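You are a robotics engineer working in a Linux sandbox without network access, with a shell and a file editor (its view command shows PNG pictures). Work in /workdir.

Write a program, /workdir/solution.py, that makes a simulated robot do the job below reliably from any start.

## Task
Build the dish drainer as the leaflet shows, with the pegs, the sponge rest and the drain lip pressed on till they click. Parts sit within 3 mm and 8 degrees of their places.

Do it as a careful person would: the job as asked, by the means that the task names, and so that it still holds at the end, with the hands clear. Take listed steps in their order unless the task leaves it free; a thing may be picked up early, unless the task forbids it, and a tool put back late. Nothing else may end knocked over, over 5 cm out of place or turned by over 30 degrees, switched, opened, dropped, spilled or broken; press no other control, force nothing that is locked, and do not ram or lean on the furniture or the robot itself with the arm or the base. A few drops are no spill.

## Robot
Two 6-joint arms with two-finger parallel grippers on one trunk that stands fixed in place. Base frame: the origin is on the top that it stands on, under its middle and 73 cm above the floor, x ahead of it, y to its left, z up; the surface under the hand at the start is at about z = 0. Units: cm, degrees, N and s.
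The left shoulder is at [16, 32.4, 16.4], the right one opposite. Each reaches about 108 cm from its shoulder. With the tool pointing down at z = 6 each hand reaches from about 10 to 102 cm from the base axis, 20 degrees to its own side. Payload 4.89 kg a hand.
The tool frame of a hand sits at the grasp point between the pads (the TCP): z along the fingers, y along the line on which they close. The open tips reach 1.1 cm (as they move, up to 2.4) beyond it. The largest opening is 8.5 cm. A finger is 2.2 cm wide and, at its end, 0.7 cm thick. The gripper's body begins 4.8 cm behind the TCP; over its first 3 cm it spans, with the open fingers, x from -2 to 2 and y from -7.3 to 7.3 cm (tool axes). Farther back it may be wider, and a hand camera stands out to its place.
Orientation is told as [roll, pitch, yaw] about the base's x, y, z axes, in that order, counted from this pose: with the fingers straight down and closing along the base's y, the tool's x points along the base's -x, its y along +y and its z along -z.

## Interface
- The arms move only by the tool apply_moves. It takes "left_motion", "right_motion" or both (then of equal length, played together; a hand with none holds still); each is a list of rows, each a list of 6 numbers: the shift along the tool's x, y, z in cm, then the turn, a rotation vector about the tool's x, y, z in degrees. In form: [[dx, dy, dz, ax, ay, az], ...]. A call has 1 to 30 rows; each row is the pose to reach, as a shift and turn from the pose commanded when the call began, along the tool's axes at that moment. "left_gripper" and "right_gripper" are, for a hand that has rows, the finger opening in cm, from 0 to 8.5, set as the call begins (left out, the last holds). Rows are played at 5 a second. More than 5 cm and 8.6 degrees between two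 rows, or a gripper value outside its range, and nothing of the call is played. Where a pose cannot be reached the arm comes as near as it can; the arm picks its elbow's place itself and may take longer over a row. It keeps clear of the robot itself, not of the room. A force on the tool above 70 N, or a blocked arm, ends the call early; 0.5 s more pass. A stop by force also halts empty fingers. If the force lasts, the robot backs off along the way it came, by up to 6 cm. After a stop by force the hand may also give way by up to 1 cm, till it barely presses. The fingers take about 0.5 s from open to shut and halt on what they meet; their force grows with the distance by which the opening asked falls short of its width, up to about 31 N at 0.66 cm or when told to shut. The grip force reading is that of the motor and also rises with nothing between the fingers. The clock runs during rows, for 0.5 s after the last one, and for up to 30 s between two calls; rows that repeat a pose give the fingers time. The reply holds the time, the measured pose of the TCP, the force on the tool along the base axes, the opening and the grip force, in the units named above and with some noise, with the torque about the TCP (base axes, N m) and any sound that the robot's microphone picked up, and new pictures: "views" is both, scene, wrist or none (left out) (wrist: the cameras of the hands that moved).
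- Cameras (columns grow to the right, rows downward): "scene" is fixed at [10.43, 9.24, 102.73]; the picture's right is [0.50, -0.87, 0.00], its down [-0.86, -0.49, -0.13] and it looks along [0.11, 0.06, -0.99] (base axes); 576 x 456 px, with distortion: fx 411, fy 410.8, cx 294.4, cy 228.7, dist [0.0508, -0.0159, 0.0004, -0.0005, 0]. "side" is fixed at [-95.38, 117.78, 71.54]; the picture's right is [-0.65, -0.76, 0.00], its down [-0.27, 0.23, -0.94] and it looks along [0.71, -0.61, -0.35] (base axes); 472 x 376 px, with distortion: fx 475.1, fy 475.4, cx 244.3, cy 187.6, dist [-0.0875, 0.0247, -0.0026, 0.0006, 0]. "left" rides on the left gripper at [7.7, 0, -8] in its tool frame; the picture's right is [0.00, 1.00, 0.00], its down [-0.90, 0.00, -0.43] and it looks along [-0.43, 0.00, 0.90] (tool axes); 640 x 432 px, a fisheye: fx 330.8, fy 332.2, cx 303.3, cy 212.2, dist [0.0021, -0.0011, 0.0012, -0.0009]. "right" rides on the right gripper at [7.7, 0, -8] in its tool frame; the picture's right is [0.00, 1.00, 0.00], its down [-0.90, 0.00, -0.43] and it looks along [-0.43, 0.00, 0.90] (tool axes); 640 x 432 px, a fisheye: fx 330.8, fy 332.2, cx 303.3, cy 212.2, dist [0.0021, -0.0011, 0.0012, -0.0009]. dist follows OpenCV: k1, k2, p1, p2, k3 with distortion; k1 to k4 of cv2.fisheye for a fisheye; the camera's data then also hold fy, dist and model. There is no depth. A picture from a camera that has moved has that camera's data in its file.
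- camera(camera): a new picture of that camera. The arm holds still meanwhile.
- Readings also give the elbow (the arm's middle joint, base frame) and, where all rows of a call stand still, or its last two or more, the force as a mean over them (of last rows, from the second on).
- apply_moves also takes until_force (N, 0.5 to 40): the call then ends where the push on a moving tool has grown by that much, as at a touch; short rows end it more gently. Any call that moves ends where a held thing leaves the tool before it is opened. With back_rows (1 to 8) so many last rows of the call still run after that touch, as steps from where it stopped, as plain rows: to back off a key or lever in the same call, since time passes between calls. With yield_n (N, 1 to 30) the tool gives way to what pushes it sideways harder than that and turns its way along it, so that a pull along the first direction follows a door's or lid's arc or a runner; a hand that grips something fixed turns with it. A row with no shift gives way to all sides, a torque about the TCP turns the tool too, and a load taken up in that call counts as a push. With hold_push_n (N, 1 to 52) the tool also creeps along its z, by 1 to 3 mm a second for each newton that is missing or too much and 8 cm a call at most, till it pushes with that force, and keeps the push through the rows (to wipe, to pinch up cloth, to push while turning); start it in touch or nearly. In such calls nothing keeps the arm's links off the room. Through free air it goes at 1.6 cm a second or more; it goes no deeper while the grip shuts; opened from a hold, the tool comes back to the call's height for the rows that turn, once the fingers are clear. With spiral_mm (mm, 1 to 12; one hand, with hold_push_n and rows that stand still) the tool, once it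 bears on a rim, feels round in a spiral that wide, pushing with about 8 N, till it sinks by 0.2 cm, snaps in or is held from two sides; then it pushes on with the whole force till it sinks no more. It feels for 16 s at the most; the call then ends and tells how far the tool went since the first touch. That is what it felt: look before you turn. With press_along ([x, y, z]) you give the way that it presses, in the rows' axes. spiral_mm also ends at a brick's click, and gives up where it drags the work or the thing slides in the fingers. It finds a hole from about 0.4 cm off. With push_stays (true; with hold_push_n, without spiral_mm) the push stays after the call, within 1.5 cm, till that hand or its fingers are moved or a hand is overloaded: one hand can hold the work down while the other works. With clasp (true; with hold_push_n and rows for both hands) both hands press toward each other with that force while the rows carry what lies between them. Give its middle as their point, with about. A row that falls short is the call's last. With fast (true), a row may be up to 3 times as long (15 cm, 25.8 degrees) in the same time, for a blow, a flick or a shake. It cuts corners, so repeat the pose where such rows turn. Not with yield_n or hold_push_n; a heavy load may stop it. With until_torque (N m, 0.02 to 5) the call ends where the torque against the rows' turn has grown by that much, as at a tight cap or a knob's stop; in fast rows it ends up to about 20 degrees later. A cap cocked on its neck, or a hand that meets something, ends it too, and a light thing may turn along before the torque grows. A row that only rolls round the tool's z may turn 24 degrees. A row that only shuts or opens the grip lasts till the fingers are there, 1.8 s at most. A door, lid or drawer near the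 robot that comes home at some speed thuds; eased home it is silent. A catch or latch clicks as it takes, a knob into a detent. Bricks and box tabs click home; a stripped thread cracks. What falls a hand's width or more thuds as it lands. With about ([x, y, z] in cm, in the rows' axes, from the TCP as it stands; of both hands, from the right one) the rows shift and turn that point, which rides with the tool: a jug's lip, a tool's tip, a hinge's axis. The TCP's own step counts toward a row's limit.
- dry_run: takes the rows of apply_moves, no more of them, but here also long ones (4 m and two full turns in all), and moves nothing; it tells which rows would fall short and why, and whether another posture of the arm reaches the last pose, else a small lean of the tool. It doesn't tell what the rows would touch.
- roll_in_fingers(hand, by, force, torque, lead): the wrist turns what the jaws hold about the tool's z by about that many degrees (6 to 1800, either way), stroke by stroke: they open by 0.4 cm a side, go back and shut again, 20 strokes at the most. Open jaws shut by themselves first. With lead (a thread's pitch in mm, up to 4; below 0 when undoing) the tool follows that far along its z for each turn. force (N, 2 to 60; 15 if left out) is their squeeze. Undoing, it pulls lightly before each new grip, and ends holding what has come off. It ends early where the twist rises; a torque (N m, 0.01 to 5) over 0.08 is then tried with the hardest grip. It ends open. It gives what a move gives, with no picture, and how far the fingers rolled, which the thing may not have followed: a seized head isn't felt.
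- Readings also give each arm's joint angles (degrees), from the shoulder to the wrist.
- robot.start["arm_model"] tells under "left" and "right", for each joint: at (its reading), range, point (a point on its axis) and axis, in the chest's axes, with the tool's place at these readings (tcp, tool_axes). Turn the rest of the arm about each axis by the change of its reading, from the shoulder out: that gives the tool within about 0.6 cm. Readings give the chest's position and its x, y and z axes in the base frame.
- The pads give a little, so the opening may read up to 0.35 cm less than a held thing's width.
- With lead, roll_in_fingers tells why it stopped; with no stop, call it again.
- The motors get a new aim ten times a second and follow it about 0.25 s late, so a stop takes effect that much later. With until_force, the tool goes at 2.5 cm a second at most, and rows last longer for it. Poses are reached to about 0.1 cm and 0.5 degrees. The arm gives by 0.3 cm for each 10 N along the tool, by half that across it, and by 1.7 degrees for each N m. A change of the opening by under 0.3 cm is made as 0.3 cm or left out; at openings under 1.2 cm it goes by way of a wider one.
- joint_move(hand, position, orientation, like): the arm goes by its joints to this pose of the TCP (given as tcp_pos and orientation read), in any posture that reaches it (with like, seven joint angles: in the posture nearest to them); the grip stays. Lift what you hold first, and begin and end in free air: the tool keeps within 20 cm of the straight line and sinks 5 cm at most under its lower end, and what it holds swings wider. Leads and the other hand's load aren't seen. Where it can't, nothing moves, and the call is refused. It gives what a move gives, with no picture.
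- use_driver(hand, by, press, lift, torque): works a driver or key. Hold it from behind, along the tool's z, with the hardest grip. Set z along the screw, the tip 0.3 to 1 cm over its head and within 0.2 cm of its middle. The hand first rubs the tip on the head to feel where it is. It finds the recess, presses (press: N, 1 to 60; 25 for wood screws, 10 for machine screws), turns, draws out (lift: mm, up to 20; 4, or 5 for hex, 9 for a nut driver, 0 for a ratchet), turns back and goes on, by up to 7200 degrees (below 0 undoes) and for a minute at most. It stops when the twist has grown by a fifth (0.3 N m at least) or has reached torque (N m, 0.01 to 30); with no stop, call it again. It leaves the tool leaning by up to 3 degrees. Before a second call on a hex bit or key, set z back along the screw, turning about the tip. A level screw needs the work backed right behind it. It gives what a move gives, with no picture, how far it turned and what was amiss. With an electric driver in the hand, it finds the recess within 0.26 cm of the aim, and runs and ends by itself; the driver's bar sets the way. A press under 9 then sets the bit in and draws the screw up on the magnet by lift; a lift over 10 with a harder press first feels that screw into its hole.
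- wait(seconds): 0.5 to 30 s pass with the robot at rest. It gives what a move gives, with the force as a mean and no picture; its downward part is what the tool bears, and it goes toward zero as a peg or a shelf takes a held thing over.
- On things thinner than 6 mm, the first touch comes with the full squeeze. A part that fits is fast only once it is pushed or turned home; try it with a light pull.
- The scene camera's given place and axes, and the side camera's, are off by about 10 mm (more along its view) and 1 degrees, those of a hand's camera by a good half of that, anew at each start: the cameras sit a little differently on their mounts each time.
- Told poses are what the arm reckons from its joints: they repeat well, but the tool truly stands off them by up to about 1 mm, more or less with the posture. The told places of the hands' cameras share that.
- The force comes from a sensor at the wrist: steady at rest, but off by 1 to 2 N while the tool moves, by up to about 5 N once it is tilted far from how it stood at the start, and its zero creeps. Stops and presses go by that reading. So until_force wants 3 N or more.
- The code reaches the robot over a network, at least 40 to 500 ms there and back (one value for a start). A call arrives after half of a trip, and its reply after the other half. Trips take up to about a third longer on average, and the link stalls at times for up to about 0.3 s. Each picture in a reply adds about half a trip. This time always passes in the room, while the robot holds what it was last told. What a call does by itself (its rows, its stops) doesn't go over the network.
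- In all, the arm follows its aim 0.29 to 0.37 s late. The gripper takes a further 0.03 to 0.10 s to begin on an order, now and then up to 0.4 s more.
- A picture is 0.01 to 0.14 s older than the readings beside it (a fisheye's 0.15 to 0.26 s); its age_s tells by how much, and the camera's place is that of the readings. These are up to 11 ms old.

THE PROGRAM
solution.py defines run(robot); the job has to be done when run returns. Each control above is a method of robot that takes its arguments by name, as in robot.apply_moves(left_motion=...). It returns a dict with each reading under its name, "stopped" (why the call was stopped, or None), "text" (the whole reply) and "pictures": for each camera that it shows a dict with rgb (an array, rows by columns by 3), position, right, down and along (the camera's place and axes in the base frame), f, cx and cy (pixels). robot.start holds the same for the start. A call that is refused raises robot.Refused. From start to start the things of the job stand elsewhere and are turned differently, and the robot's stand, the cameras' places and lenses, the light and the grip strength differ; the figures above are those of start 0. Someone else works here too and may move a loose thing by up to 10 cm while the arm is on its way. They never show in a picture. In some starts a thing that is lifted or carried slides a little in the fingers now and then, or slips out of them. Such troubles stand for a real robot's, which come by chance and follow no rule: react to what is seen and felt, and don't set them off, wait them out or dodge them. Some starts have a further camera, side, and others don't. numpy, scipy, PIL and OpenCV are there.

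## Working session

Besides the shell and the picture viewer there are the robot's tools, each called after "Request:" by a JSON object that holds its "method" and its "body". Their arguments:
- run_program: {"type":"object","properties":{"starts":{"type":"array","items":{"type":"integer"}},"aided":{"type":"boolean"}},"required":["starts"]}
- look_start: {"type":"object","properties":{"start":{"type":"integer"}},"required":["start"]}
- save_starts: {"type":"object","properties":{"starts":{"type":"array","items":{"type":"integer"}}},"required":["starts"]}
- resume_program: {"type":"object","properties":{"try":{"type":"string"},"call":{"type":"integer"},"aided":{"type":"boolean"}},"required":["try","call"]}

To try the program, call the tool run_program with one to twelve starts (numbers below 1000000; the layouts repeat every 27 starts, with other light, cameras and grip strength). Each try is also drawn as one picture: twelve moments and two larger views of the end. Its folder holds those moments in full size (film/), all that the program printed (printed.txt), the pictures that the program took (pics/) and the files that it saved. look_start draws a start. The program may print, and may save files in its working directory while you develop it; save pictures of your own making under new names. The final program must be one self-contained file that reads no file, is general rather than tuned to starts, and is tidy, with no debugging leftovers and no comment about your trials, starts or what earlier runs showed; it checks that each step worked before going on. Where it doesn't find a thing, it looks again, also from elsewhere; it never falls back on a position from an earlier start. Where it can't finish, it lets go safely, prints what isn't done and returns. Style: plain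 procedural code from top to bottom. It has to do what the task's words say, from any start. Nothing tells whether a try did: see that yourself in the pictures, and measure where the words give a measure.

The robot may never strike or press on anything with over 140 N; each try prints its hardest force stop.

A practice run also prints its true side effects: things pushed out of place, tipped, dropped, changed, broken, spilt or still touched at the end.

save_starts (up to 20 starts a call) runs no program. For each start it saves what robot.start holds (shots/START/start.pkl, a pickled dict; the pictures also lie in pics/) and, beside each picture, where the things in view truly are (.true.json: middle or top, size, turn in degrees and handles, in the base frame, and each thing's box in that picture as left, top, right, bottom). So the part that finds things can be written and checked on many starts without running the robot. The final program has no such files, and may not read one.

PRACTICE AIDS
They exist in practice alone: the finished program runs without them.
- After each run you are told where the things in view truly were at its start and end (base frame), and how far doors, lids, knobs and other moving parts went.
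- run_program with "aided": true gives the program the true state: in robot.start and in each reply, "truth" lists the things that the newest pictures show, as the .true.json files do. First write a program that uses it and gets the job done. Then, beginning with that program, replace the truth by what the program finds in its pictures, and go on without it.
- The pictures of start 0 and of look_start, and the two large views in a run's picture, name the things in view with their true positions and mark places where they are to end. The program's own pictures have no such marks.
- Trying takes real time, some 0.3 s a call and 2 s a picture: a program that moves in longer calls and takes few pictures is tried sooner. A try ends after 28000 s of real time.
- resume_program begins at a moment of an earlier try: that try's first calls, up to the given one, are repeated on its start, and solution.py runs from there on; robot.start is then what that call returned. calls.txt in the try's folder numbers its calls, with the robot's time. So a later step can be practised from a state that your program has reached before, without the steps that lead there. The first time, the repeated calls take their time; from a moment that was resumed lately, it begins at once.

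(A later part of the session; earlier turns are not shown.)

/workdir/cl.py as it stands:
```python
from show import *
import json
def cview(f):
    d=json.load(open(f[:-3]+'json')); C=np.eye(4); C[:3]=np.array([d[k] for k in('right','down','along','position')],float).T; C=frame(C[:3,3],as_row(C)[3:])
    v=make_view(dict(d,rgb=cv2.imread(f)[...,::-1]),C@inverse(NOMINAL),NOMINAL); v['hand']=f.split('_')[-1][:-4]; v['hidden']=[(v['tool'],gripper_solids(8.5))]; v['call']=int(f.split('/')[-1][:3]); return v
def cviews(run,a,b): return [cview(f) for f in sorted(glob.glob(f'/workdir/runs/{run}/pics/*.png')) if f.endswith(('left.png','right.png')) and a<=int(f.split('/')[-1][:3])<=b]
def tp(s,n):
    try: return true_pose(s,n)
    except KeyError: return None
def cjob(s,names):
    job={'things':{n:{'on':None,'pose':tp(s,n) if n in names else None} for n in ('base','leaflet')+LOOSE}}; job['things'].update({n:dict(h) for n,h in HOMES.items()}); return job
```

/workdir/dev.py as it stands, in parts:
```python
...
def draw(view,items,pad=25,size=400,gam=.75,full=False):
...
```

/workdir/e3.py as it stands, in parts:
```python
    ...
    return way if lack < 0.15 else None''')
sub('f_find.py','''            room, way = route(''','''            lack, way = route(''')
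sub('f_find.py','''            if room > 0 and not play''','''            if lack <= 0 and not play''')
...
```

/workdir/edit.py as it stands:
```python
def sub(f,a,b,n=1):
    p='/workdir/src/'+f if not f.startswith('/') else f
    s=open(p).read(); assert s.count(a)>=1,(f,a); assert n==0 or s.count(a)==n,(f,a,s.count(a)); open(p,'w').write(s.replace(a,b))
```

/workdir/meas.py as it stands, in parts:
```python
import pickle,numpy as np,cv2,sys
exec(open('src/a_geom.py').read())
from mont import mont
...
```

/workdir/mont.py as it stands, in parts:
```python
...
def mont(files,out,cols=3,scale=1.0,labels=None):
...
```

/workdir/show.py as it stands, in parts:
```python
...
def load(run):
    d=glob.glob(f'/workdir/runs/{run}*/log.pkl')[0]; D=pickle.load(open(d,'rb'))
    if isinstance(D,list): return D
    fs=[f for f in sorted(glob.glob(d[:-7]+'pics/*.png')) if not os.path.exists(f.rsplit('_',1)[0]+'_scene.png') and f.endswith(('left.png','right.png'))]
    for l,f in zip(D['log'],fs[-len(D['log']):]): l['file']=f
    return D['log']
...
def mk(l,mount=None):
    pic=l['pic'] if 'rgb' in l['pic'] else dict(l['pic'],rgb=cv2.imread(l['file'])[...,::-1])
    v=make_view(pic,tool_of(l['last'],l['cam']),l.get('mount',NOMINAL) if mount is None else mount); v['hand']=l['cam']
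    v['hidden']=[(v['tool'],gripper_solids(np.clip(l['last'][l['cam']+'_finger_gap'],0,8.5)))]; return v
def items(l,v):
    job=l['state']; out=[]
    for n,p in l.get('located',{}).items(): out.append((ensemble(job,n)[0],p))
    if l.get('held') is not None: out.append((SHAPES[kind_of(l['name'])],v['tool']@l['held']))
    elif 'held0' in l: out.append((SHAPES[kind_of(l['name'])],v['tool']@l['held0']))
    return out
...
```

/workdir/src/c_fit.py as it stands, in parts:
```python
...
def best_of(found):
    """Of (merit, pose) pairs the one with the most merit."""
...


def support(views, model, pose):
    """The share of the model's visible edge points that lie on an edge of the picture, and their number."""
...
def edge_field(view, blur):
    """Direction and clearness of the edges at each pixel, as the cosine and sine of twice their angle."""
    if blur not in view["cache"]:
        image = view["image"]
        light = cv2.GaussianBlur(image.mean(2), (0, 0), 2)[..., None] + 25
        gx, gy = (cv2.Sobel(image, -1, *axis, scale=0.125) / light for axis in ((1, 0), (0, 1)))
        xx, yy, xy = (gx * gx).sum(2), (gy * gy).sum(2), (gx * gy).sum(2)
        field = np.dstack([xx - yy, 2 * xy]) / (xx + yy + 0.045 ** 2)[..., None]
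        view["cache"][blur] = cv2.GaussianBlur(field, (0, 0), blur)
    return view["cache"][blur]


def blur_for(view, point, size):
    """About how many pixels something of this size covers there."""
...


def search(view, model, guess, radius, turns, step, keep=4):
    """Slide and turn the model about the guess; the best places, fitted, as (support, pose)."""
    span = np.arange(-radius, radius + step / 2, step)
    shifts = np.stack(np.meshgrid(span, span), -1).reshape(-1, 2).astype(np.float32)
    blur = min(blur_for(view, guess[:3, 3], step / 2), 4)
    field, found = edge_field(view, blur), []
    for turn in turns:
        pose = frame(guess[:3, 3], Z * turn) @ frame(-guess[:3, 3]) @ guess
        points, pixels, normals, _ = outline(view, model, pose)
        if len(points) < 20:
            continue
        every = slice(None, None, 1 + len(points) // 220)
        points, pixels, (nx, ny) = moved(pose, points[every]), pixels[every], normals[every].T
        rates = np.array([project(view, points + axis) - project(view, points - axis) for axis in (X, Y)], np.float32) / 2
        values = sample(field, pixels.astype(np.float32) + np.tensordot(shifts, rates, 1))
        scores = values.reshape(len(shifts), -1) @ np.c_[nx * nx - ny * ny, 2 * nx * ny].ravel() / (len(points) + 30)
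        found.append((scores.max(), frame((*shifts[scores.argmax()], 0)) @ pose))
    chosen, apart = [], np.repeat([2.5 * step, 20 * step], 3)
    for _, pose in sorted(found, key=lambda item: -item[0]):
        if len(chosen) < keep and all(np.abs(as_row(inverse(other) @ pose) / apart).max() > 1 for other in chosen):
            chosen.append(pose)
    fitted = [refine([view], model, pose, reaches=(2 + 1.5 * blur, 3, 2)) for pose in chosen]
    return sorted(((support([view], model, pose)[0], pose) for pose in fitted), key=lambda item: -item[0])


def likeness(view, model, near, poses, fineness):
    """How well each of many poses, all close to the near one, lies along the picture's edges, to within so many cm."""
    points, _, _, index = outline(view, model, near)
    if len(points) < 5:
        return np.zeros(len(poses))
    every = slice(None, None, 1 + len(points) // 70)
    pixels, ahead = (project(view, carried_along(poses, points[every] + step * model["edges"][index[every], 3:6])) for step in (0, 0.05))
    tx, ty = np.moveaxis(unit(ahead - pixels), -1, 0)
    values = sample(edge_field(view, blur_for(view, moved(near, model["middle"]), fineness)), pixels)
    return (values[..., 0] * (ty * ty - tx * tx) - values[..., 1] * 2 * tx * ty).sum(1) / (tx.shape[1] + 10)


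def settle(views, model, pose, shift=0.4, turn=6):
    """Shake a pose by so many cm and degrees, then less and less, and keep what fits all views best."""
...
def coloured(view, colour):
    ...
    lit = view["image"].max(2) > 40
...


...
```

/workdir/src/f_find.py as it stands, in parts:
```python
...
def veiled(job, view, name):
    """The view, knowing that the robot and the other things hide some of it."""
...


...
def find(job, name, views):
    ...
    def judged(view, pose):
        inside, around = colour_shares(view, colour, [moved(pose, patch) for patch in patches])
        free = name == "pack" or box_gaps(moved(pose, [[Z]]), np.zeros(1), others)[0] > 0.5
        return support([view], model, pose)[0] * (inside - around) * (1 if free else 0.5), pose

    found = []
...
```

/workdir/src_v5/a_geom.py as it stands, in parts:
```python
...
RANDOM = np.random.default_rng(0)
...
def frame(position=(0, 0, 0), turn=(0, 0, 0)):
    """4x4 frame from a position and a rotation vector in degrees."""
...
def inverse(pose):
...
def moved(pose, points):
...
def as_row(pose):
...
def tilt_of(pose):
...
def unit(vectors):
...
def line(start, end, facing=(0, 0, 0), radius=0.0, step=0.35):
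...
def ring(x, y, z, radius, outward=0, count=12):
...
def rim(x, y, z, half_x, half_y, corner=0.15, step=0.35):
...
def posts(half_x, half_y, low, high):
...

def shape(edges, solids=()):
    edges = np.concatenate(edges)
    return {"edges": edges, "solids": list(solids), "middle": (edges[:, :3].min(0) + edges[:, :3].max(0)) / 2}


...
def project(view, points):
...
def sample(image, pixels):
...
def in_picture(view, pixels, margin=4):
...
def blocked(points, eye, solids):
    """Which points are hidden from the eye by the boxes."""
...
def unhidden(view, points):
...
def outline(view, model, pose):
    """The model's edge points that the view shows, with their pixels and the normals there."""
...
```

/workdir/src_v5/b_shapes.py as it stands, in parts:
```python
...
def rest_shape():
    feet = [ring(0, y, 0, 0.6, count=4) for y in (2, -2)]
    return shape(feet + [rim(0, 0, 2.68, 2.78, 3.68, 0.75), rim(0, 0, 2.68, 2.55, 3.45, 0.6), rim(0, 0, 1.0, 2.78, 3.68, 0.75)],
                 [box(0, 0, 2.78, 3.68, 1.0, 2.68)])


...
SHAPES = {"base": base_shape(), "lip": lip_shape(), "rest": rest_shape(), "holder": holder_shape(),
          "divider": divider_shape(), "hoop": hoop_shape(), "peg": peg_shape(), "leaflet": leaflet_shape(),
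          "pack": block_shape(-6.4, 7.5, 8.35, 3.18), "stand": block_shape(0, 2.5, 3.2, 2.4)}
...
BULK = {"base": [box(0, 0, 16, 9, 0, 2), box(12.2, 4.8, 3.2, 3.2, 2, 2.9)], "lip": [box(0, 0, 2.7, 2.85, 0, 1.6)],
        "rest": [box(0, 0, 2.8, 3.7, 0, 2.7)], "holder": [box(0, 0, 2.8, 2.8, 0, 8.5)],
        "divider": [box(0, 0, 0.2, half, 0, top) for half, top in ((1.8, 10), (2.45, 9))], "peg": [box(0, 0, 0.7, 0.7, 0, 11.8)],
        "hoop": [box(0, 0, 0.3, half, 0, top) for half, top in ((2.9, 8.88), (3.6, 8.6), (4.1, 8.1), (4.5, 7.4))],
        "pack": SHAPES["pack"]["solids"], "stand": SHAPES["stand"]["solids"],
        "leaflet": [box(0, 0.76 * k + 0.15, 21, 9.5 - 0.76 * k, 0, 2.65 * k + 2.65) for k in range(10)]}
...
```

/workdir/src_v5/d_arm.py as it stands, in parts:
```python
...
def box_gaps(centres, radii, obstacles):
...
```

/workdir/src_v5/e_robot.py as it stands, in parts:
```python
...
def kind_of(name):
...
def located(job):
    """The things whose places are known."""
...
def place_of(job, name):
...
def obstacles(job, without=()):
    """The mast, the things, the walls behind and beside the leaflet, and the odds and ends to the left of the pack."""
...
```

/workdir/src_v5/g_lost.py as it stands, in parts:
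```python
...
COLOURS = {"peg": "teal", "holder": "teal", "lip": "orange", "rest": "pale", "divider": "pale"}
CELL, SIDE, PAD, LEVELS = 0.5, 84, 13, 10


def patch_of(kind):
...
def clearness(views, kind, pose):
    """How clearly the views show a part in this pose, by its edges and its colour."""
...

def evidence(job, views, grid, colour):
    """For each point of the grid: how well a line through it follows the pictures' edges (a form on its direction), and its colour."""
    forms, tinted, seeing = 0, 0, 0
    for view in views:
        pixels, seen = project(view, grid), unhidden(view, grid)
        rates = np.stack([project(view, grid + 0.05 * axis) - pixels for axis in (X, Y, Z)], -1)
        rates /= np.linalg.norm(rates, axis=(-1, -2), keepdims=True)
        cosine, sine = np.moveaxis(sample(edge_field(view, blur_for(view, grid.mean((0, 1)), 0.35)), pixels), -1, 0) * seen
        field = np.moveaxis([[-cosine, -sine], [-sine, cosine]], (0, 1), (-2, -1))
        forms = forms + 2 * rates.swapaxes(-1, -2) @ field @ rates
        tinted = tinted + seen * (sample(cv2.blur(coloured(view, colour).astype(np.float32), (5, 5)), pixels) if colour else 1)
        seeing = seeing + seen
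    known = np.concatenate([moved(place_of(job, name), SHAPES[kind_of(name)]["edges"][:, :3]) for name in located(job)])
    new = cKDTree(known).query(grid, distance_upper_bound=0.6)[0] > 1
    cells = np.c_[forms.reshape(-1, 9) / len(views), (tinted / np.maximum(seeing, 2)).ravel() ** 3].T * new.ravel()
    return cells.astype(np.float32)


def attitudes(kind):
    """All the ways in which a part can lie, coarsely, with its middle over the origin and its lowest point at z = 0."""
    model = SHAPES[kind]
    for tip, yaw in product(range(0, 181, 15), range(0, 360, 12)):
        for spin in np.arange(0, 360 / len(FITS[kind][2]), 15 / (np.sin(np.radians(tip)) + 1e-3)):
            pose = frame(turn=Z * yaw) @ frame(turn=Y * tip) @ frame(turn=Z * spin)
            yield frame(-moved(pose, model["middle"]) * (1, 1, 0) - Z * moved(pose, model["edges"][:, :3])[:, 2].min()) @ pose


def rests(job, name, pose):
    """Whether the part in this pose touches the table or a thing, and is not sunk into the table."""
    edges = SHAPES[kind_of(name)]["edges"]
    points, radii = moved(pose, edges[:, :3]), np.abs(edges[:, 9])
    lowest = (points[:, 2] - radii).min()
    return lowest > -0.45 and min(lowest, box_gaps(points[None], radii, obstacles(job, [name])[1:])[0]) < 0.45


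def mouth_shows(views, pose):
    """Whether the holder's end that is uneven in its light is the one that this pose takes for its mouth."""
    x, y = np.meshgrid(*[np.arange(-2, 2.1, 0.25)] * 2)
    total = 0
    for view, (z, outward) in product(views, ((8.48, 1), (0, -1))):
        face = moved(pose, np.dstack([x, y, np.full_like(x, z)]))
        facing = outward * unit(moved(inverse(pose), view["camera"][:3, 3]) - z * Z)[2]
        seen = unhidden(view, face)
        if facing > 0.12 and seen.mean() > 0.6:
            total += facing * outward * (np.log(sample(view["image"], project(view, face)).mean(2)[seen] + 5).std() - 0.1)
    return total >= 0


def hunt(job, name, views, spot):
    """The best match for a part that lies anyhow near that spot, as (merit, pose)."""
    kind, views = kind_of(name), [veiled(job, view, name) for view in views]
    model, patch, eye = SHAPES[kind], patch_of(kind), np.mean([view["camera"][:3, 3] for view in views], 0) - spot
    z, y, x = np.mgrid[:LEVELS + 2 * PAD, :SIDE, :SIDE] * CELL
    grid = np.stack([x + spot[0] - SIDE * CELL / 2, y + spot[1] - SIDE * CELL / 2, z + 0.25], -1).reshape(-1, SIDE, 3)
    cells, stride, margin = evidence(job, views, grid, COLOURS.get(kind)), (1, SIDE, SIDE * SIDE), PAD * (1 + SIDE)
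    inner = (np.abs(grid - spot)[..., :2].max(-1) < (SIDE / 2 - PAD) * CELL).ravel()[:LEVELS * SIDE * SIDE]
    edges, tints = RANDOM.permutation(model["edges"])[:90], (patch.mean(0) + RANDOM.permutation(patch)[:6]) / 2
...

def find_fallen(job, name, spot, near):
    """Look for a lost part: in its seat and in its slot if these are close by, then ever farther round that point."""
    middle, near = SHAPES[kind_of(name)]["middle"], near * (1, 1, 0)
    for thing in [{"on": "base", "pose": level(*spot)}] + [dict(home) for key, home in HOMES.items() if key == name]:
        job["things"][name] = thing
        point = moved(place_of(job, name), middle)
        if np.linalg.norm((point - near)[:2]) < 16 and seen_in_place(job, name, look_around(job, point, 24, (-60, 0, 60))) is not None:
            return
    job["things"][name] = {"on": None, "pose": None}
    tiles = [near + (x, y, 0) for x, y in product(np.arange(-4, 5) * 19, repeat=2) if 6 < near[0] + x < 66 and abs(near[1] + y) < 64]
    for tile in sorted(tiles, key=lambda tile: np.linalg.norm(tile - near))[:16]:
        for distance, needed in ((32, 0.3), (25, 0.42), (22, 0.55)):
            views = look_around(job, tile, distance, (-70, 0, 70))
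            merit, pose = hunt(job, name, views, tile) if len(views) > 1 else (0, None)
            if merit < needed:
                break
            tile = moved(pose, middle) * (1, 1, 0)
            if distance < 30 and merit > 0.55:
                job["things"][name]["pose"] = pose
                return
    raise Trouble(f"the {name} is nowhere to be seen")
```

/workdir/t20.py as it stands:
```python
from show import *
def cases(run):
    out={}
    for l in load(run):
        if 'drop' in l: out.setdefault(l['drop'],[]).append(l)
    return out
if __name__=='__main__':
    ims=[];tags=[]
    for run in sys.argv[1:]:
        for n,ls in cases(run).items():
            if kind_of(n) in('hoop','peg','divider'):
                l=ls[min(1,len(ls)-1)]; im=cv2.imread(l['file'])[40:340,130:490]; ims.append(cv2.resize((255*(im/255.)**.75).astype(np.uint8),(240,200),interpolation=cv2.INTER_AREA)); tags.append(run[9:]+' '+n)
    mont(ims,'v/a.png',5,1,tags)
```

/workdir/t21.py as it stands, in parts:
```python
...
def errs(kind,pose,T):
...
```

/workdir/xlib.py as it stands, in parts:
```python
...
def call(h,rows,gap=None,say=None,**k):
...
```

View /workdir/v/a.png

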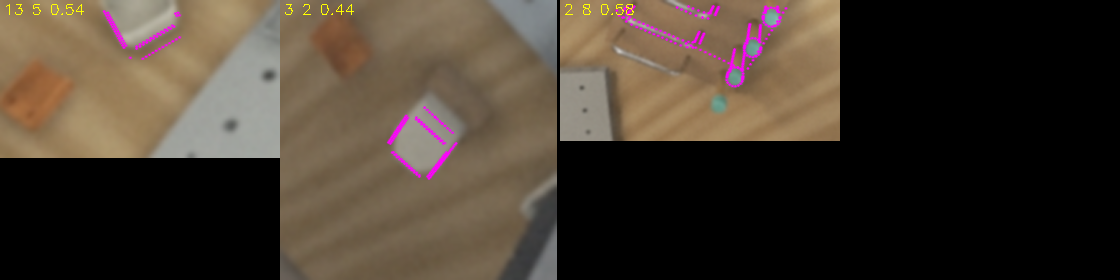

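```bash
cd /workdir && python - <<'E'
from edit import sub
sub('f_find.py','''        return support([view], model, pose)[0] * (inside - around) * (1 if free else 0.5), pose
''','''        whole = in_picture(view, project(view, moved(pose, model["edges"][:, :3]))).mean()
        return support([view], model, pose)[0] * (inside - around) * np.sqrt(whole) * (1 if free else 0.5), pose
''')
E
time python t21.py 021_start5 021_start6 021_start19 021_start20
```

```text
5 rest 25s best 0.79 err 0.07 tilt 1/0 | 9.7/79/1* 9.6/78/1* 9.5/78/1* 9.3/77/2* 9.2/77/2* 9.0/75/2* 9.0/75/2* 8.5/73/3*
5 holder 25s best 0.80 err 0.09 tilt 1/0 | 12.5/80/1* 12.5/80/0* 12.4/80/1* 4.5/51/179* 4.5/51/179* 4.5/51/179* 4.2/48/15 4.2/49/13
5 divider 24s best 0.80 err 0.08 tilt 110/112 | 9.7/80/110* 9.5/78/111* 9.5/78/111* 9.5/78/111* 9.5/78/111* 9.3/77/111* 9.2/77/111* 5.5/58/69*
5 hoop 1 22s best 0.35 err 13.77 tilt 116/0 | 0.8/35/116 0.7/35/69 -0.4/28/105 -0.9/25/119 -0.9/24/117 -0.9/24/125 -0.9/23/61 -1.0/24/123
5 peg 1 11s best 0.83 err 0.11 tilt 107/106 | 7.5/83/107* 7.0/83/107* 6.8/81/107* 6.8/81/107* 6.7/81/107* 6.3/76/107* 6.2/77/107* 6.2/75/107*
5 hoop 2 23s best 0.39 err 14.49 tilt 114/0 | 1.5/39/114 1.2/40/99 0.9/37/101 0.8/36/121 0.8/36/111 0.7/35/98 0.6/34/108 0.4/32/100
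5 peg 2 12s best 0.84 err 0.09 tilt 105/106 | 7.4/84/105* 7.4/82/105* 6.2/86/0* 6.1/85/0* 5.2/70/112* 4.1/67/9 3.2/59/92 1.5/42/16
5 hoop 3 25s best 0.64 err 0.23 tilt 76/76 | 5.6/64/76* 5.5/63/75* 5.5/63/76* 5.4/62/76* 5.3/62/76* 5.3/62/76* 5.2/61/76* 2.4/44/98
5 peg 3 12s best 0.84 err 0.13 tilt 1/0 | 6.7/84/1* 6.7/84/1* 6.7/84/1* 6.6/83/1* 6.5/82/1* 6.3/77/106* 6.2/77/105* 6.0/76/106*
6 lip 43s best 0.83 err 0.04 tilt 33/33 | 12.0/83/33* 12.0/83/33* 4.3/49/38* 4.2/48/38* 3.7/52/152* 2.9/48/163 2.9/48/163 2.8/47/159*
6 rest 27s best 0.69 err 0.07 tilt 3/0 | 7.8/69/3* 7.7/69/2* 7.7/69/2* 7.4/67/2* 7.4/67/1* 7.4/67/2* 7.1/65/5* 6.7/63/5*
6 holder 25s best 0.72 err 0.08 tilt 21/21 | 9.4/72/21* 9.2/71/22* 9.1/71/22* 9.0/70/22* 8.9/70/22* 4.1/52/158* 4.0/51/158* 4.0/51/158*
6 divider 23s best 0.65 err 1.87 tilt 95/93 | 6.2/65/95 4.6/85/90 3.6/67/94 2.9/58/95 2.7/45/76 1.4/39/77 1.3/38/74 1.3/38/62
6 hoop 1 23s best 0.67 err 0.12 tilt 90/90 | 6.1/67/90* 6.1/67/90* 6.1/67/90* 6.1/67/90* 6.1/67/90* 6.1/66/90* 6.0/66/90* 6.0/66/90*
6 peg 1 12s best 0.81 err 0.15 tilt 111/111 | 7.1/81/111* 7.0/80/111* 7.0/80/111* 6.9/80/111* 6.7/78/111* 6.7/78/111* 6.4/77/111* 4.5/65/114*
6 hoop 2 22s best 0.68 err 0.14 tilt 89/90 | 6.4/68/89* 6.3/67/88* 6.2/67/89* 6.1/66/88* 6.1/66/89* 6.1/66/89* 4.7/58/91* 4.0/62/81*
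6 peg 2 11s best 0.65 err 0.10 tilt 87/89 | 4.9/65/87* 4.8/64/86* 4.6/63/87* 4.6/63/87* 4.1/60/87* 4.0/60/87* 0.4/34/78 0.0/30/109
6 hoop 3 22s best 0.81 err 0.15 tilt 95/94 | 8.6/81/95* 8.6/81/95* 8.6/81/95* 8.6/80/95* 8.6/80/95* 8.6/80/95* 8.5/80/95* 8.5/80/95*
6 peg 3 11s best 0.73 err 0.12 tilt 96/96 | 6.0/73/96* 6.0/75/96* 5.9/73/96* 5.9/73/96* 5.9/72/96* 5.7/74/96* 5.7/73/96* 5.5/72/96*
19 lip 40s best 0.85 err 0.04 tilt 1/0 | 12.2/85/1* 6.7/60/3* 1.8/41/174 1.4/39/170 1.4/38/169 1.2/38/175 1.2/38/175 1.2/38/171
19 rest 26s best 0.77 err 0.70 tilt 175/0 | 7.5/77/175 7.2/76/175 6.6/65/2* 6.6/65/2* 6.4/64/1* 6.4/64/2* 3.7/51/8 2.7/47/176
19 holder 25s best 0.76 err 0.04 tilt 0/0 | 10.0/76/0* 10.0/76/0* 10.0/76/0* 9.9/75/0* 2.8/44/178* 2.8/44/178* 2.7/44/178* 2.7/44/178*
19 divider 24s best 0.87 err 0.19 tilt 112/113 | 11.3/87/112* 11.3/87/112* 11.2/87/112* 11.2/87/112* 11.1/86/112* 11.1/86/112* 5.3/57/67* 5.3/57/67*
19 hoop 1 23s best 0.52 err 0.20 tilt 101/97 | 3.8/52/101* 3.7/52/96* 3.5/50/95* 3.3/49/102* 3.3/49/103* 3.3/49/103* 3.1/48/102* 2.9/47/107*
19 peg 1 12s best 0.85 err 0.07 tilt 0/0 | 6.8/85/0* 6.7/84/0* 6.7/84/0* 6.7/84/0* 6.6/84/0* 6.6/83/0* 6.6/82/0* 2.6/49/8
19 hoop 2 23s best 0.59 err 0.20 tilt 83/85 | 4.7/59/83* 4.7/59/84* 4.7/58/84* 4.7/58/84* 4.6/58/84* 4.6/58/84* 4.6/58/83* 4.6/58/84*
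Still running in the background as job /tmp/bash_jobs.1000/d23be345c7b0 (pid 7135).
```

```bash
cd /workdir && grep -H -i "slipped" runs/0*/full.txt runs/0*/printed.txt 2>/dev/null | grep -v "printed.txt:\[" | cut -c1-150; grep -c SLID runs/019*/full.txt runs/022*/full.txt runs/017*/full.txt | tr '\n' ' '; sleep 200; cat /tmp/bash_jobs.1000/d23be345c7b0/stdout | tail -13
```

```text
runs/019_start3/full.txt:[ 92  291.1] TROUBLE holder in follow the holder slipped out of the fingers
runs/023_start16/full.txt:[374 1732.5] TROUBLE hoop 1 in follow the hoop 1 slipped out of the fingers
runs/019_start1/full.txt:0 runs/019_start13/full.txt:0 runs/019_start14/full.txt:0 runs/019_start15/full.txt:0 runs/019_start16/full.txt:0 runs/019_start17/full.txt:2 runs/019_start18/full.txt:0 runs/019_start3/full.txt:2 runs/022_start1/full.txt:0 runs/022_start16/full.txt:2 runs/022_start17/full.txt:5 runs/017_start0/full.txt:1 runs/017_start14/full.txt:0 runs/017_start2/full.txt:1 6 peg 3 11s best 0.73 err 0.12 tilt 96/96 | 6.0/73/96* 6.0/75/96* 5.9/73/96* 5.9/73/96* 5.9/72/96* 5.7/74/96* 5.7/73/96* 5.5/72/96*
19 lip 40s best 0.85 err 0.04 tilt 1/0 | 12.2/85/1* 6.7/60/3* 1.8/41/174 1.4/39/170 1.4/38/169 1.2/38/175 1.2/38/175 1.2/38/171
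19 rest 26s best 0.77 err 0.70 tilt 175/0 | 7.5/77/175 7.2/76/175 6.6/65/2* 6.6/65/2* 6.4/64/1* 6.4/64/2* 3.7/51/8 2.7/47/176
19 holder 25s best 0.76 err 0.04 tilt 0/0 | 10.0/76/0* 10.0/76/0* 10.0/76/0* 9.9/75/0* 2.8/44/178* 2.8/44/178* 2.7/44/178* 2.7/44/178*
19 divider 24s best 0.87 err 0.19 tilt 112/113 | 11.3/87/112* 11.3/87/112* 11.2/87/112* 11.2/87/112* 11.1/86/112* 11.1/86/112* 5.3/57/67* 5.3/57/67*
19 hoop 1 23s best 0.52 err 0.20 tilt 101/97 | 3.8/52/101* 3.7/52/96* 3.5/50/95* 3.3/49/102* 3.3/49/103* 3.3/49/103* 3.1/48/102* 2.9/47/107*
19 peg 1 12s best 0.85 err 0.07 tilt 0/0 | 6.8/85/0* 6.7/84/0* 6.7/84/0* 6.7/84/0* 6.6/84/0* 6.6/83/0* 6.6/82/0* 2.6/49/8
19 hoop 2 23s best 0.59 err 0.20 tilt 83/85 | 4.7/59/83* 4.7/59/84* 4.7/58/84* 4.7/58/84* 4.6/58/84* 4.6/58/84* 4.6/58/83* 4.6/58/84*
19 peg 2 11s best 0.41 err 1.76 tilt 19/0 | 1.4/41/19 1.3/40/19 -0.1/29/30 -0.2/29/26 -0.3/28/44 -0.5/25/158 -1.0/23/44 -2.8/0/100
19 hoop 3 22s best 0.59 err 0.20 tilt 84/85 | 4.7/59/84* 4.7/58/84* 4.6/58/85* 4.6/59/82* 4.5/58/84* 4.1/56/84* 3.1/51/98 2.4/45/93
19 peg 3 11s best 0.72 err 0.31 tilt 102/99 | 5.6/72/102* 5.5/71/102* 5.2/71/102* 4.8/67/102* 2.7/49/93* 2.3/46/97 0.4/33/85* -0.1/30/77
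20 holder 24s best 0.78 err 0.10 tilt 0/0 | 11.6/78/0* 11.4/78/0* 11.4/78/0* 11.4/78/0* 11.3/77/0* 11.2/78/0* 11.1/77/0* 10.8/77/0*
20 divider 24s best 0.90 err 0.16 tilt 89/90 | 11.6/90/89* 11.6/90/90* 11.3/89/90* 11.3/88/90* 5.7/60/90* 5.6/60/90* 5.3/58/90* 5.2/57/90*
```

```bash
cd /workdir && cat > t34.py <<'E'
from t20 import *
ims=[];tags=[]
for run,n in eval(sys.argv[1]):
    ls=cases('021_start%d'%run)[n]; p=dict(pickle.load(open('v/021_start%d.pkl'%run,'rb')))[n]
    for l in ls[:3]: ims.append(draw(mk(l),[(SHAPES[kind_of(n)],p)],size=200,pad=30)); tags.append('%d %s'%(run,n))
    print(run,n,as_row(p),[(t['centre'],t['tilt']) for t in ls[0]['truth'] if t['name'].endswith(kind_of(n))], ls[0]['place'][:3,3])
mont(ims,'v/a.png',6,1,tags)
E
python t34.py "[(19,'rest'),(6,'divider'),(19,'peg 2'),(5,'rest')]"
```

```text
19 rest [  35.415    7.307    3.447 -142.152  102.016    1.532] [([35.3, 7.6, 1.4], 0)] [26.985 16.069  4.4  ]
6 divider [ 19.078 -16.527   3.079  81.532  58.256  52.869] [([22.1, -17.6, 2.6], 93)] [ 33.08  -12.378  12.04 ]
19 peg 2 [35.368 29.291  1.226  2.921 21.053 94.41 ] [([31.1, 4.6, 1.7], 99), ([53.1, 39.5, 0.7], 89), ([38.2, 31.5, 6.3], 0), ([36.8, 28.2, 6.3], 0)] [33.371 28.662 16.09 ]
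5 rest [ 10.158 -28.55    0.037   0.371   1.054  48.257] [([10.2, -28.6, 1.4], 0)] [ 11.151 -21.047   6.38 ]
```

View /workdir/v/a.png

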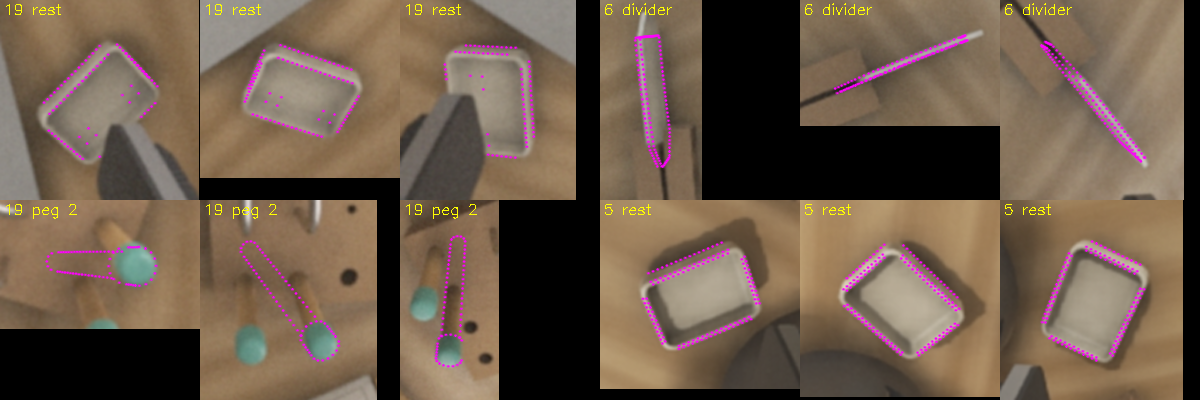

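```bash
cd /workdir && python - <<'E'
from edit import sub
sub('c_fit.py','''    if blur not in view["cache"]:
        image = view["image"]
        light = cv2.GaussianBlur(image.mean(2), (0, 0), 2)[..., None] + 25
        gx, gy = (cv2.Sobel(image, -1, *axis, scale=0.125) / light for axis in ((1, 0), (0, 1)))
        xx, yy, xy = (gx * gx).sum(2), (gy * gy).sum(2), (gx * gy).sum(2)
        field = np.dstack([xx - yy, 2 * xy]) / (xx + yy + 0.045 ** 2)[..., None]
        view["cache"][blur] = cv2.GaussianBlur(field, (0, 0), blur)
    return view["cache"][blur]
''','''    image, cache = view["image"], view["cache"]
    if 0 not in cache:
        light = cv2.GaussianBlur(image.mean(2), (0, 0), 2)[..., None] + 25
        gx, gy = (cv2.Sobel(image, -1, *axis, scale=0.125) / light for axis in ((1, 0), (0, 1)))
        xx, yy, xy = (gx * gx).sum(2), (gy * gy).sum(2), (gx * gy).sum(2)
        cache[0] = np.dstack([xx - yy, 2 * xy]) / (xx + yy + 0.045 ** 2)[..., None]
    if blur not in cache:
        cache[blur] = cv2.GaussianBlur(cache[0], (0, 0), blur)
    return cache[blur]


def doubled(normals):
    """Unit normals in the form that edge_field uses."""
    x, y = np.moveaxis(normals, -1, 0)
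    return np.stack([x * x - y * y, 2 * x * y], -1)
''')
sub('c_fit.py','''        points, pixels, (nx, ny) = moved(pose, points[every]), pixels[every], normals[every].T
''','''        points, pixels = moved(pose, points[every]), pixels[every]
''')
sub('c_fit.py','''np.c_[nx * nx - ny * ny, 2 * nx * ny].ravel()''','''doubled(normals[every]).ravel()''')
sub('c_fit.py','''    tx, ty = np.moveaxis(unit(ahead - pixels), -1, 0)
''','')
sub('c_fit.py','''    return (values[..., 0] * (ty * ty - tx * tx) - values[..., 1] * 2 * tx * ty).sum(1) / (tx.shape[1] + 10)
''','''    return -(values * doubled(unit(ahead - pixels))).sum((1, 2)) / (pixels.shape[1] + 10)
''')
sub('b_shapes.py','ring(0, y, 0, 0.6, count=4)','ring(0, y, 0, 0.6, count=14)')
s=open('src/g_lost.py').read()
a=s.index('def evidence('); b=s.index('def attitudes(')
s=s[:a]+'''def unexplained(job, view, name):
    """The view with the edges of the known things taken out; their directions are kept under "known"."""
    field = edge_field(view, 0)
    known = np.zeros_like(field)
    for other in located(job):
        model, place = SHAPES[kind_of(other)], place_of(job, other)
        if other in BLOCKS:
            model = shape([model["edges"]] + [box_edges(*solid) for solid in BULK[other]], model["solids"])
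        _, pixels, normals, _ = outline(veiled(job, view, other), model, place)
        for pixel, along, direction in zip(pixels, normals[:, ::-1] * (1, -1) * blur_for(view, place[:3, 3], 0.5), doubled(normals)):
            cv2.line(known, *np.round([pixel - along, pixel + along]).astype(int).tolist(), direction.tolist(), 5)
    new = (field * known).sum(2, keepdims=True) < 0.6 * np.linalg.norm(field, axis=2, keepdims=True)
    return dict(veiled(job, view, name), known=known, cache={0: field * new})


def novelty(views, model, pose):
    """The share of the model's visible edge points that do not run along an edge of a known thing."""
    likes = [np.zeros(1)]
    for view in views:
        _, pixels, normals, _ = outline(view, model, pose)
        likes.append((view["known"][tuple(pixels.round().astype(int).T[::-1])] * doubled(normals)).sum(1))
    return (np.concatenate(likes) < 0.6).mean()


def evidence(views, grid, colour):
    """For each of the DIRECTIONS: how well a line through each grid point follows the pictures' edges; and that colour's share."""
    forms, tinted, seeing = 0, 0, 0
    for view in views:
        pixels, seen = project(view, grid), unhidden(view, grid)
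        rates = np.stack([project(view, grid + 0.05 * axis) - pixels for axis in (X, Y, Z)], -1)
        rates /= np.linalg.norm(rates, axis=(-1, -2), keepdims=True)
        values = sample(edge_field(view, blur_for(view, grid.mean((0, 1)), 0.3)), pixels)
        cosine, sine = np.moveaxis(values, -1, 0) * seen / np.hypot(np.linalg.norm(values, axis=-1), 0.4)
        field = np.moveaxis([[-cosine, -sine], [-sine, cosine]], (0, 1), (-2, -1))
        forms = forms + 2 * rates.swapaxes(-1, -2) @ field @ rates / len(views)
        tinted = tinted + seen * (sample(cv2.blur(coloured(view, colour).astype(np.float32), (5, 5)), pixels) if colour else 1)
        seeing = seeing + seen
    lines = (DIRECTIONS[:, None] * DIRECTIONS[..., None]).reshape(-1, 9).astype(np.float32) @ forms.reshape(-1, 9).T.astype(np.float32)
    return lines, ((tinted / np.maximum(seeing, 2)) ** 3).ravel().astype(np.float32)


'''+s[b:]
a=s.index('def rests('); b=s.index('def mouth_shows(')
s=s[:a]+'''def plausibility(job, name, pose):
    """1 if a part could lie in this pose; less if it would topple, and less again if it is sunk into the table or a block."""
    model = SHAPES[kind_of(name)]
    points, radii = moved(pose, model["edges"][:, :3]), np.abs(model["edges"][:, 9])
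    blocks = [(place_of(job, block), SHAPES[block]["solids"]) for block in BLOCKS if block in located(job)]
    solid, any_thing = (np.minimum(points[:, 2], box_gaps(points[:, None], 0, things)) - radii for things in (blocks, obstacles(job)))
    feet = points[any_thing < 0.45, :2].astype(np.float32)
    stable = len(feet) and cv2.pointPolygonTest(cv2.convexHull(feet), moved(pose, model["middle"])[:2].tolist(), True) > -1
    return (1 if stable else 0.7) * (1 if (solid < -0.45).mean() < 0.15 and points[:, 2].min() > -0.45 else 0.6)


'''+s[b:]
a=s.index('def hunt('); b=s.index('def find_fallen(')
s=s[:a]+'''def candidates(views, kind, spot):
    """Poses near that spot in which a part would follow the pictures' edges best, all unlike each other."""
    model, patch, eye = SHAPES[kind], patch_of(kind), np.mean([view["camera"][:3, 3] for view in views], 0) - spot
    z, y, x = np.mgrid[:LEVELS + 2 * PAD, :SIDE, :SIDE] * CELL
    grid = np.stack([x + spot[0] - SIDE * CELL / 2, y + spot[1] - SIDE * CELL / 2, z + 0.25], -1).reshape(-1, SIDE, 3)
    (lines, colours), stride, margin = evidence(views, grid, COLOURS.get(kind)), (1, SIDE, SIDE * SIDE), PAD * (1 + SIDE)
    inner = (np.abs(grid - spot)[..., :2].max(-1) < (SIDE / 2 - PAD) * CELL).ravel()[:LEVELS * SIDE * SIDE]
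    edges, tints = RANDOM.permutation(model["edges"])[:120], (patch.mean(0) + RANDOM.permutation(patch)[:6]) / 2
    found = []
    for pose in attitudes(kind):
        shown = edges[~blocked(edges[:, :3], moved(inverse(pose), eye), model["solids"] * (kind != "hoop"))][:48]
        starts = (moved(pose, np.r_[shown[:, :3], tints]) / CELL).round().astype(int) @ stride + margin
        scores = np.zeros(len(inner), np.float32)
        for start, direction in zip(starts, np.abs(shown[:, 3:6] @ pose[:3, :3].T @ DIRECTIONS.T).argmax(1)):
            scores += lines[direction, start:start + len(inner)]
        scores *= 0.3 + sum(colours[start:start + len(inner)] for start in starts[len(shown):]) / len(tints)
        scores = np.roll(scores, margin) * inner
        found.append((scores.max() / max(len(shown), 32), frame(grid.reshape(-1, 3)[scores.argmax()]) @ pose))
    chosen = []
    for _, pose in sorted(found, key=lambda item: -item[0]):
        points = moved(pose, edges[:, :3])
        if len(chosen) < 10 and all(cKDTree(moved(other, model["edges"][:, :3])).query(points)[0].mean() > 0.6 for other in chosen):
            chosen.append(pose)
    return chosen


def hunt(job, name, views, spot):
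    """The best match for a part that lies anyhow near that spot, as (merit, pose)."""
    kind, model, views = kind_of(name), SHAPES[kind_of(name)], [unexplained(job, view, name) for view in views]

    def judged(start):
        pose = settle(views, model, start)
        merit = clearness(views, kind, pose) * min(1, 1.2 * novelty(views, model, pose)) * plausibility(job, name, pose)
        merit *= 0.6 if kind == "holder" and not mouth_shows(views, pose) else 1
        return (merit - 0.3) * np.sqrt(support(views, model, pose)[1]), (merit, pose)

    fitted = [judged(pose) for pose in candidates(views, kind, spot)]
    for _, (merit, pose) in sorted(fitted, key=lambda item: -item[0])[:2]:
        fitted += [judged(pose @ frame(model["middle"], 180 * axis) @ frame(-model["middle"])) for axis in (X, Y, Z) if merit > 0.3]
    return best_of(fitted)[1]


'''+s[b:]
s=s.replace('''CELL, SIDE, PAD, LEVELS = 0.5, 84, 13, 10
''','''BLOCKS = ("base", "pack", "stand")
# The grid on which a lost part is sought, and the directions of the lines through its points.
CELL, SIDE, PAD, LEVELS = 0.5, 84, 13, 10
DIRECTIONS = np.array([frame(turn=Z * yaw)[:3, :3] @ frame(turn=Y * tip)[:3, 2]
                       for tip, span, step in ((0, 1, 1), (22, 360, 60), (45, 360, 30), (68, 360, 20), (90, 180, 12))
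                       for yaw in range(0, span, step)])
''')
open('src/g_lost.py','w').write(s)
sub('a_geom.py','''def shape(edges, solids=()):''','''def box_edges(low, high):
    (x, y, _), (half_x, half_y, _) = (low + high) / 2, (high - low) / 2
    upright = posts(half_x, half_y, low[2], high[2]) + np.r_[x, y, np.zeros(8)]
    return np.r_[upright, rim(x, y, low[2], half_x, half_y), rim(x, y, high[2], half_x, half_y)]


def shape(edges, solids=()):''')
E
cat > t35.py <<'E'
from t21 import *
import multiprocessing as mp
def one(run):
    known={}; out=[]; txt=[]
    for n,ls in cases(run).items():
        job=ls[0]['state']; job['things'].update(known); T=[t for l in ls for t in l['truth']]; t0=time.time(); k=kind_of(n)
        if os.environ.get('K') and k not in os.environ['K']: continue
        best=hunt(job,n,[mk(l) for l in ls],ls[0]['place'][:3,3]*(1,1,0)); e=errs(k,best[1],T)
        if e[0]<1: known[n]={'on':None,'pose':best[1]}
        wrong=max([(r[0],r[1][0]) for r in LAST if errs(k,r[1][1],T)[0]>.5 or abs(tilt_of(r[1][1])-errs(k,r[1][1],T)[1])>15]+[(-9,0)]); far=max([r[1][0] for r in LAST if errs(k,r[1][1],T)[0]>3]+[0])
        txt.append('%s %s %.0fs %.0f e%.1f t%.0f/%d | %.1f vs %.1f/%.0f far %.0f'%(run[9:],n,time.time()-t0,100*best[0],e[0],tilt_of(best[1]),e[1],max(r[0] for r in LAST),wrong[0],100*wrong[1],100*far))
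        out.append((n,best[1]))
    pickle.dump(out,open(f'v/{run}.pkl','wb')); return '\n'.join(txt)
if __name__=='__main__':
  with mp.Pool(2) as P:
    for r in P.imap(one,['021_start%d'%s for s in (5,6,19,20)]): print(r,flush=True)
E
time python t35.py
```

```text
5 rest 9s 78 e0.1 t1/0 | 9.6 vs 3.4/49 far 0
5 holder 9s 80 e0.1 t1/0 | 12.5 vs 4.5/51 far 0
5 divider 9s 80 e0.1 t110/112 | 9.8 vs 5.4/58 far 0
5 hoop 1 7s 41 e15.6 t92/0 | 1.7 vs 1.7/41 far 41
5 peg 1 7s 81 e0.1 t106/106 | 6.8 vs 0.1/31 far 31
5 hoop 2 6s 30 e25.1 t89/0 | -0.0 vs -0.0/30 far 30
5 peg 2 7s 84 e0.1 t1/0 | 6.0 vs 2.0/48 far 29
5 hoop 3 7s 63 e0.2 t75/76 | 5.6 vs 2.2/43 far 21
5 peg 3 7s 85 e0.1 t1/0 | 6.8 vs 2.6/52 far 0
6 lip 10s 83 e0.0 t33/33 | 12.0 vs 3.9/53 far 0
6 rest 9s 71 e0.1 t2/0 | 8.0 vs 2.8/46 far 0
6 holder 8s 39 e2.2 t47/21 | 2.0 vs 2.0/39 far 17
6 divider 8s 88 e0.1 t95/93 | 10.3 vs 9.2/83 far 0
6 hoop 1 7s 62 e0.1 t90/90 | 5.3 vs 0.7/36 far 0
6 peg 1 7s 79 e0.2 t111/111 | 6.8 vs 0.6/35 far 1
6 hoop 2 6s 17 e7.1 t62/54 | -2.0 vs -2.0/17 far 17
6 peg 2 7s 66 e0.1 t87/89 | 4.9 vs 0.3/32 far 16
6 hoop 3 7s 81 e0.1 t94/94 | 8.7 vs 5.2/60 far 0
6 peg 3 7s 75 e0.1 t96/96 | 6.0 vs 2.0/45 far 0
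19 lip 10s 86 e0.0 t1/0 | 12.4 vs 2.0/42 far 0
19 rest 9s 64 e0.1 t2/0 | 6.4 vs 2.8/46 far 0
19 holder 9s 76 e0.1 t0/0 | 10.0 vs 3.3/46 far 0
19 divider 9s 87 e0.2 t112/113 | 11.3 vs 5.4/58 far 29
19 hoop 1 7s 52 e0.2 t101/97 | 3.8 vs 1.1/36 far 0
19 peg 1 7s 85 e0.1 t0/0 | 6.9 vs 2.4/49 far 20
19 hoop 2 7s 59 e0.2 t84/85 | 4.7 vs -0.9/24 far 0
19 peg 2 7s 34 e1.5 t16/0 | 0.5 vs 0.5/34 far 0
19 hoop 3 7s 37 e8.1 t82/85 | 1.1 vs 1.1/37 far 37
19 peg 3 7s 68 e0.3 t101/99 | 5.1 vs 0.5/33 far 17
20 holder 9s 79 e0.1 t0/0 | 11.5 vs 3.6/49 far 0
20 divider 8s 90 e0.2 t89/90 | 11.6 vs 2.4/42 far 37
real	2m28.167s
user	4m0.455s
sys	0m1.886s
```

```bash
cd /workdir && cat > t36.py <<'E'
from t20 import *
ims=[];tags=[]
for run,n in eval(sys.argv[1]):
    ls=cases('021_start%d'%run)[n]; p=dict(pickle.load(open('v/021_start%d.pkl'%run,'rb')))[n]
    for l in ls[:2]: ims.append(draw(mk(l),[(SHAPES[kind_of(n)],p)],size=400,full=True)); tags.append('%d %s'%(run,n))
    print(run,n,ls[0]['place'][:3,3],{(*t['centre'],t['tilt']) for l in ls for t in l['truth'] if t['name'].endswith(kind_of(n))})
mont(ims,'v/a.png',3,1,tags)
E
python t36.py "[(5,'hoop 1'),(6,'holder'),(6,'hoop 2'),(19,'hoop 3')]"
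```

```text
5 hoop 1 [30.204 24.857 15.99 ] {(27.8, 27.4, 4.8, 0), (28.3, 30.9, 4.8, 0), (27.3, 23.8, 4.8, 0), (28.8, 34.5, 4.8, 0)}
6 holder [41.825  1.169  6.36 ] {(41.7, -14.5, 5.0, 21)}
6 hoop 2 [23.112 18.272 13.   ] {(25.1, 25.1, 3.5, 90), (22.7, 27.4, 4.9, 1), (21.7, 23.7, 4.9, 2), (22.1, 27.6, 6.3, 54)}
19 hoop 3 [20.067  9.485 13.02 ] {(28.5, 31.8, 4.8, 0), (14.0, -9.1, 2.4, 97), (21.5, 11.1, 2.8, 85), (22.9, 25.7, 0.5, 89)}
```

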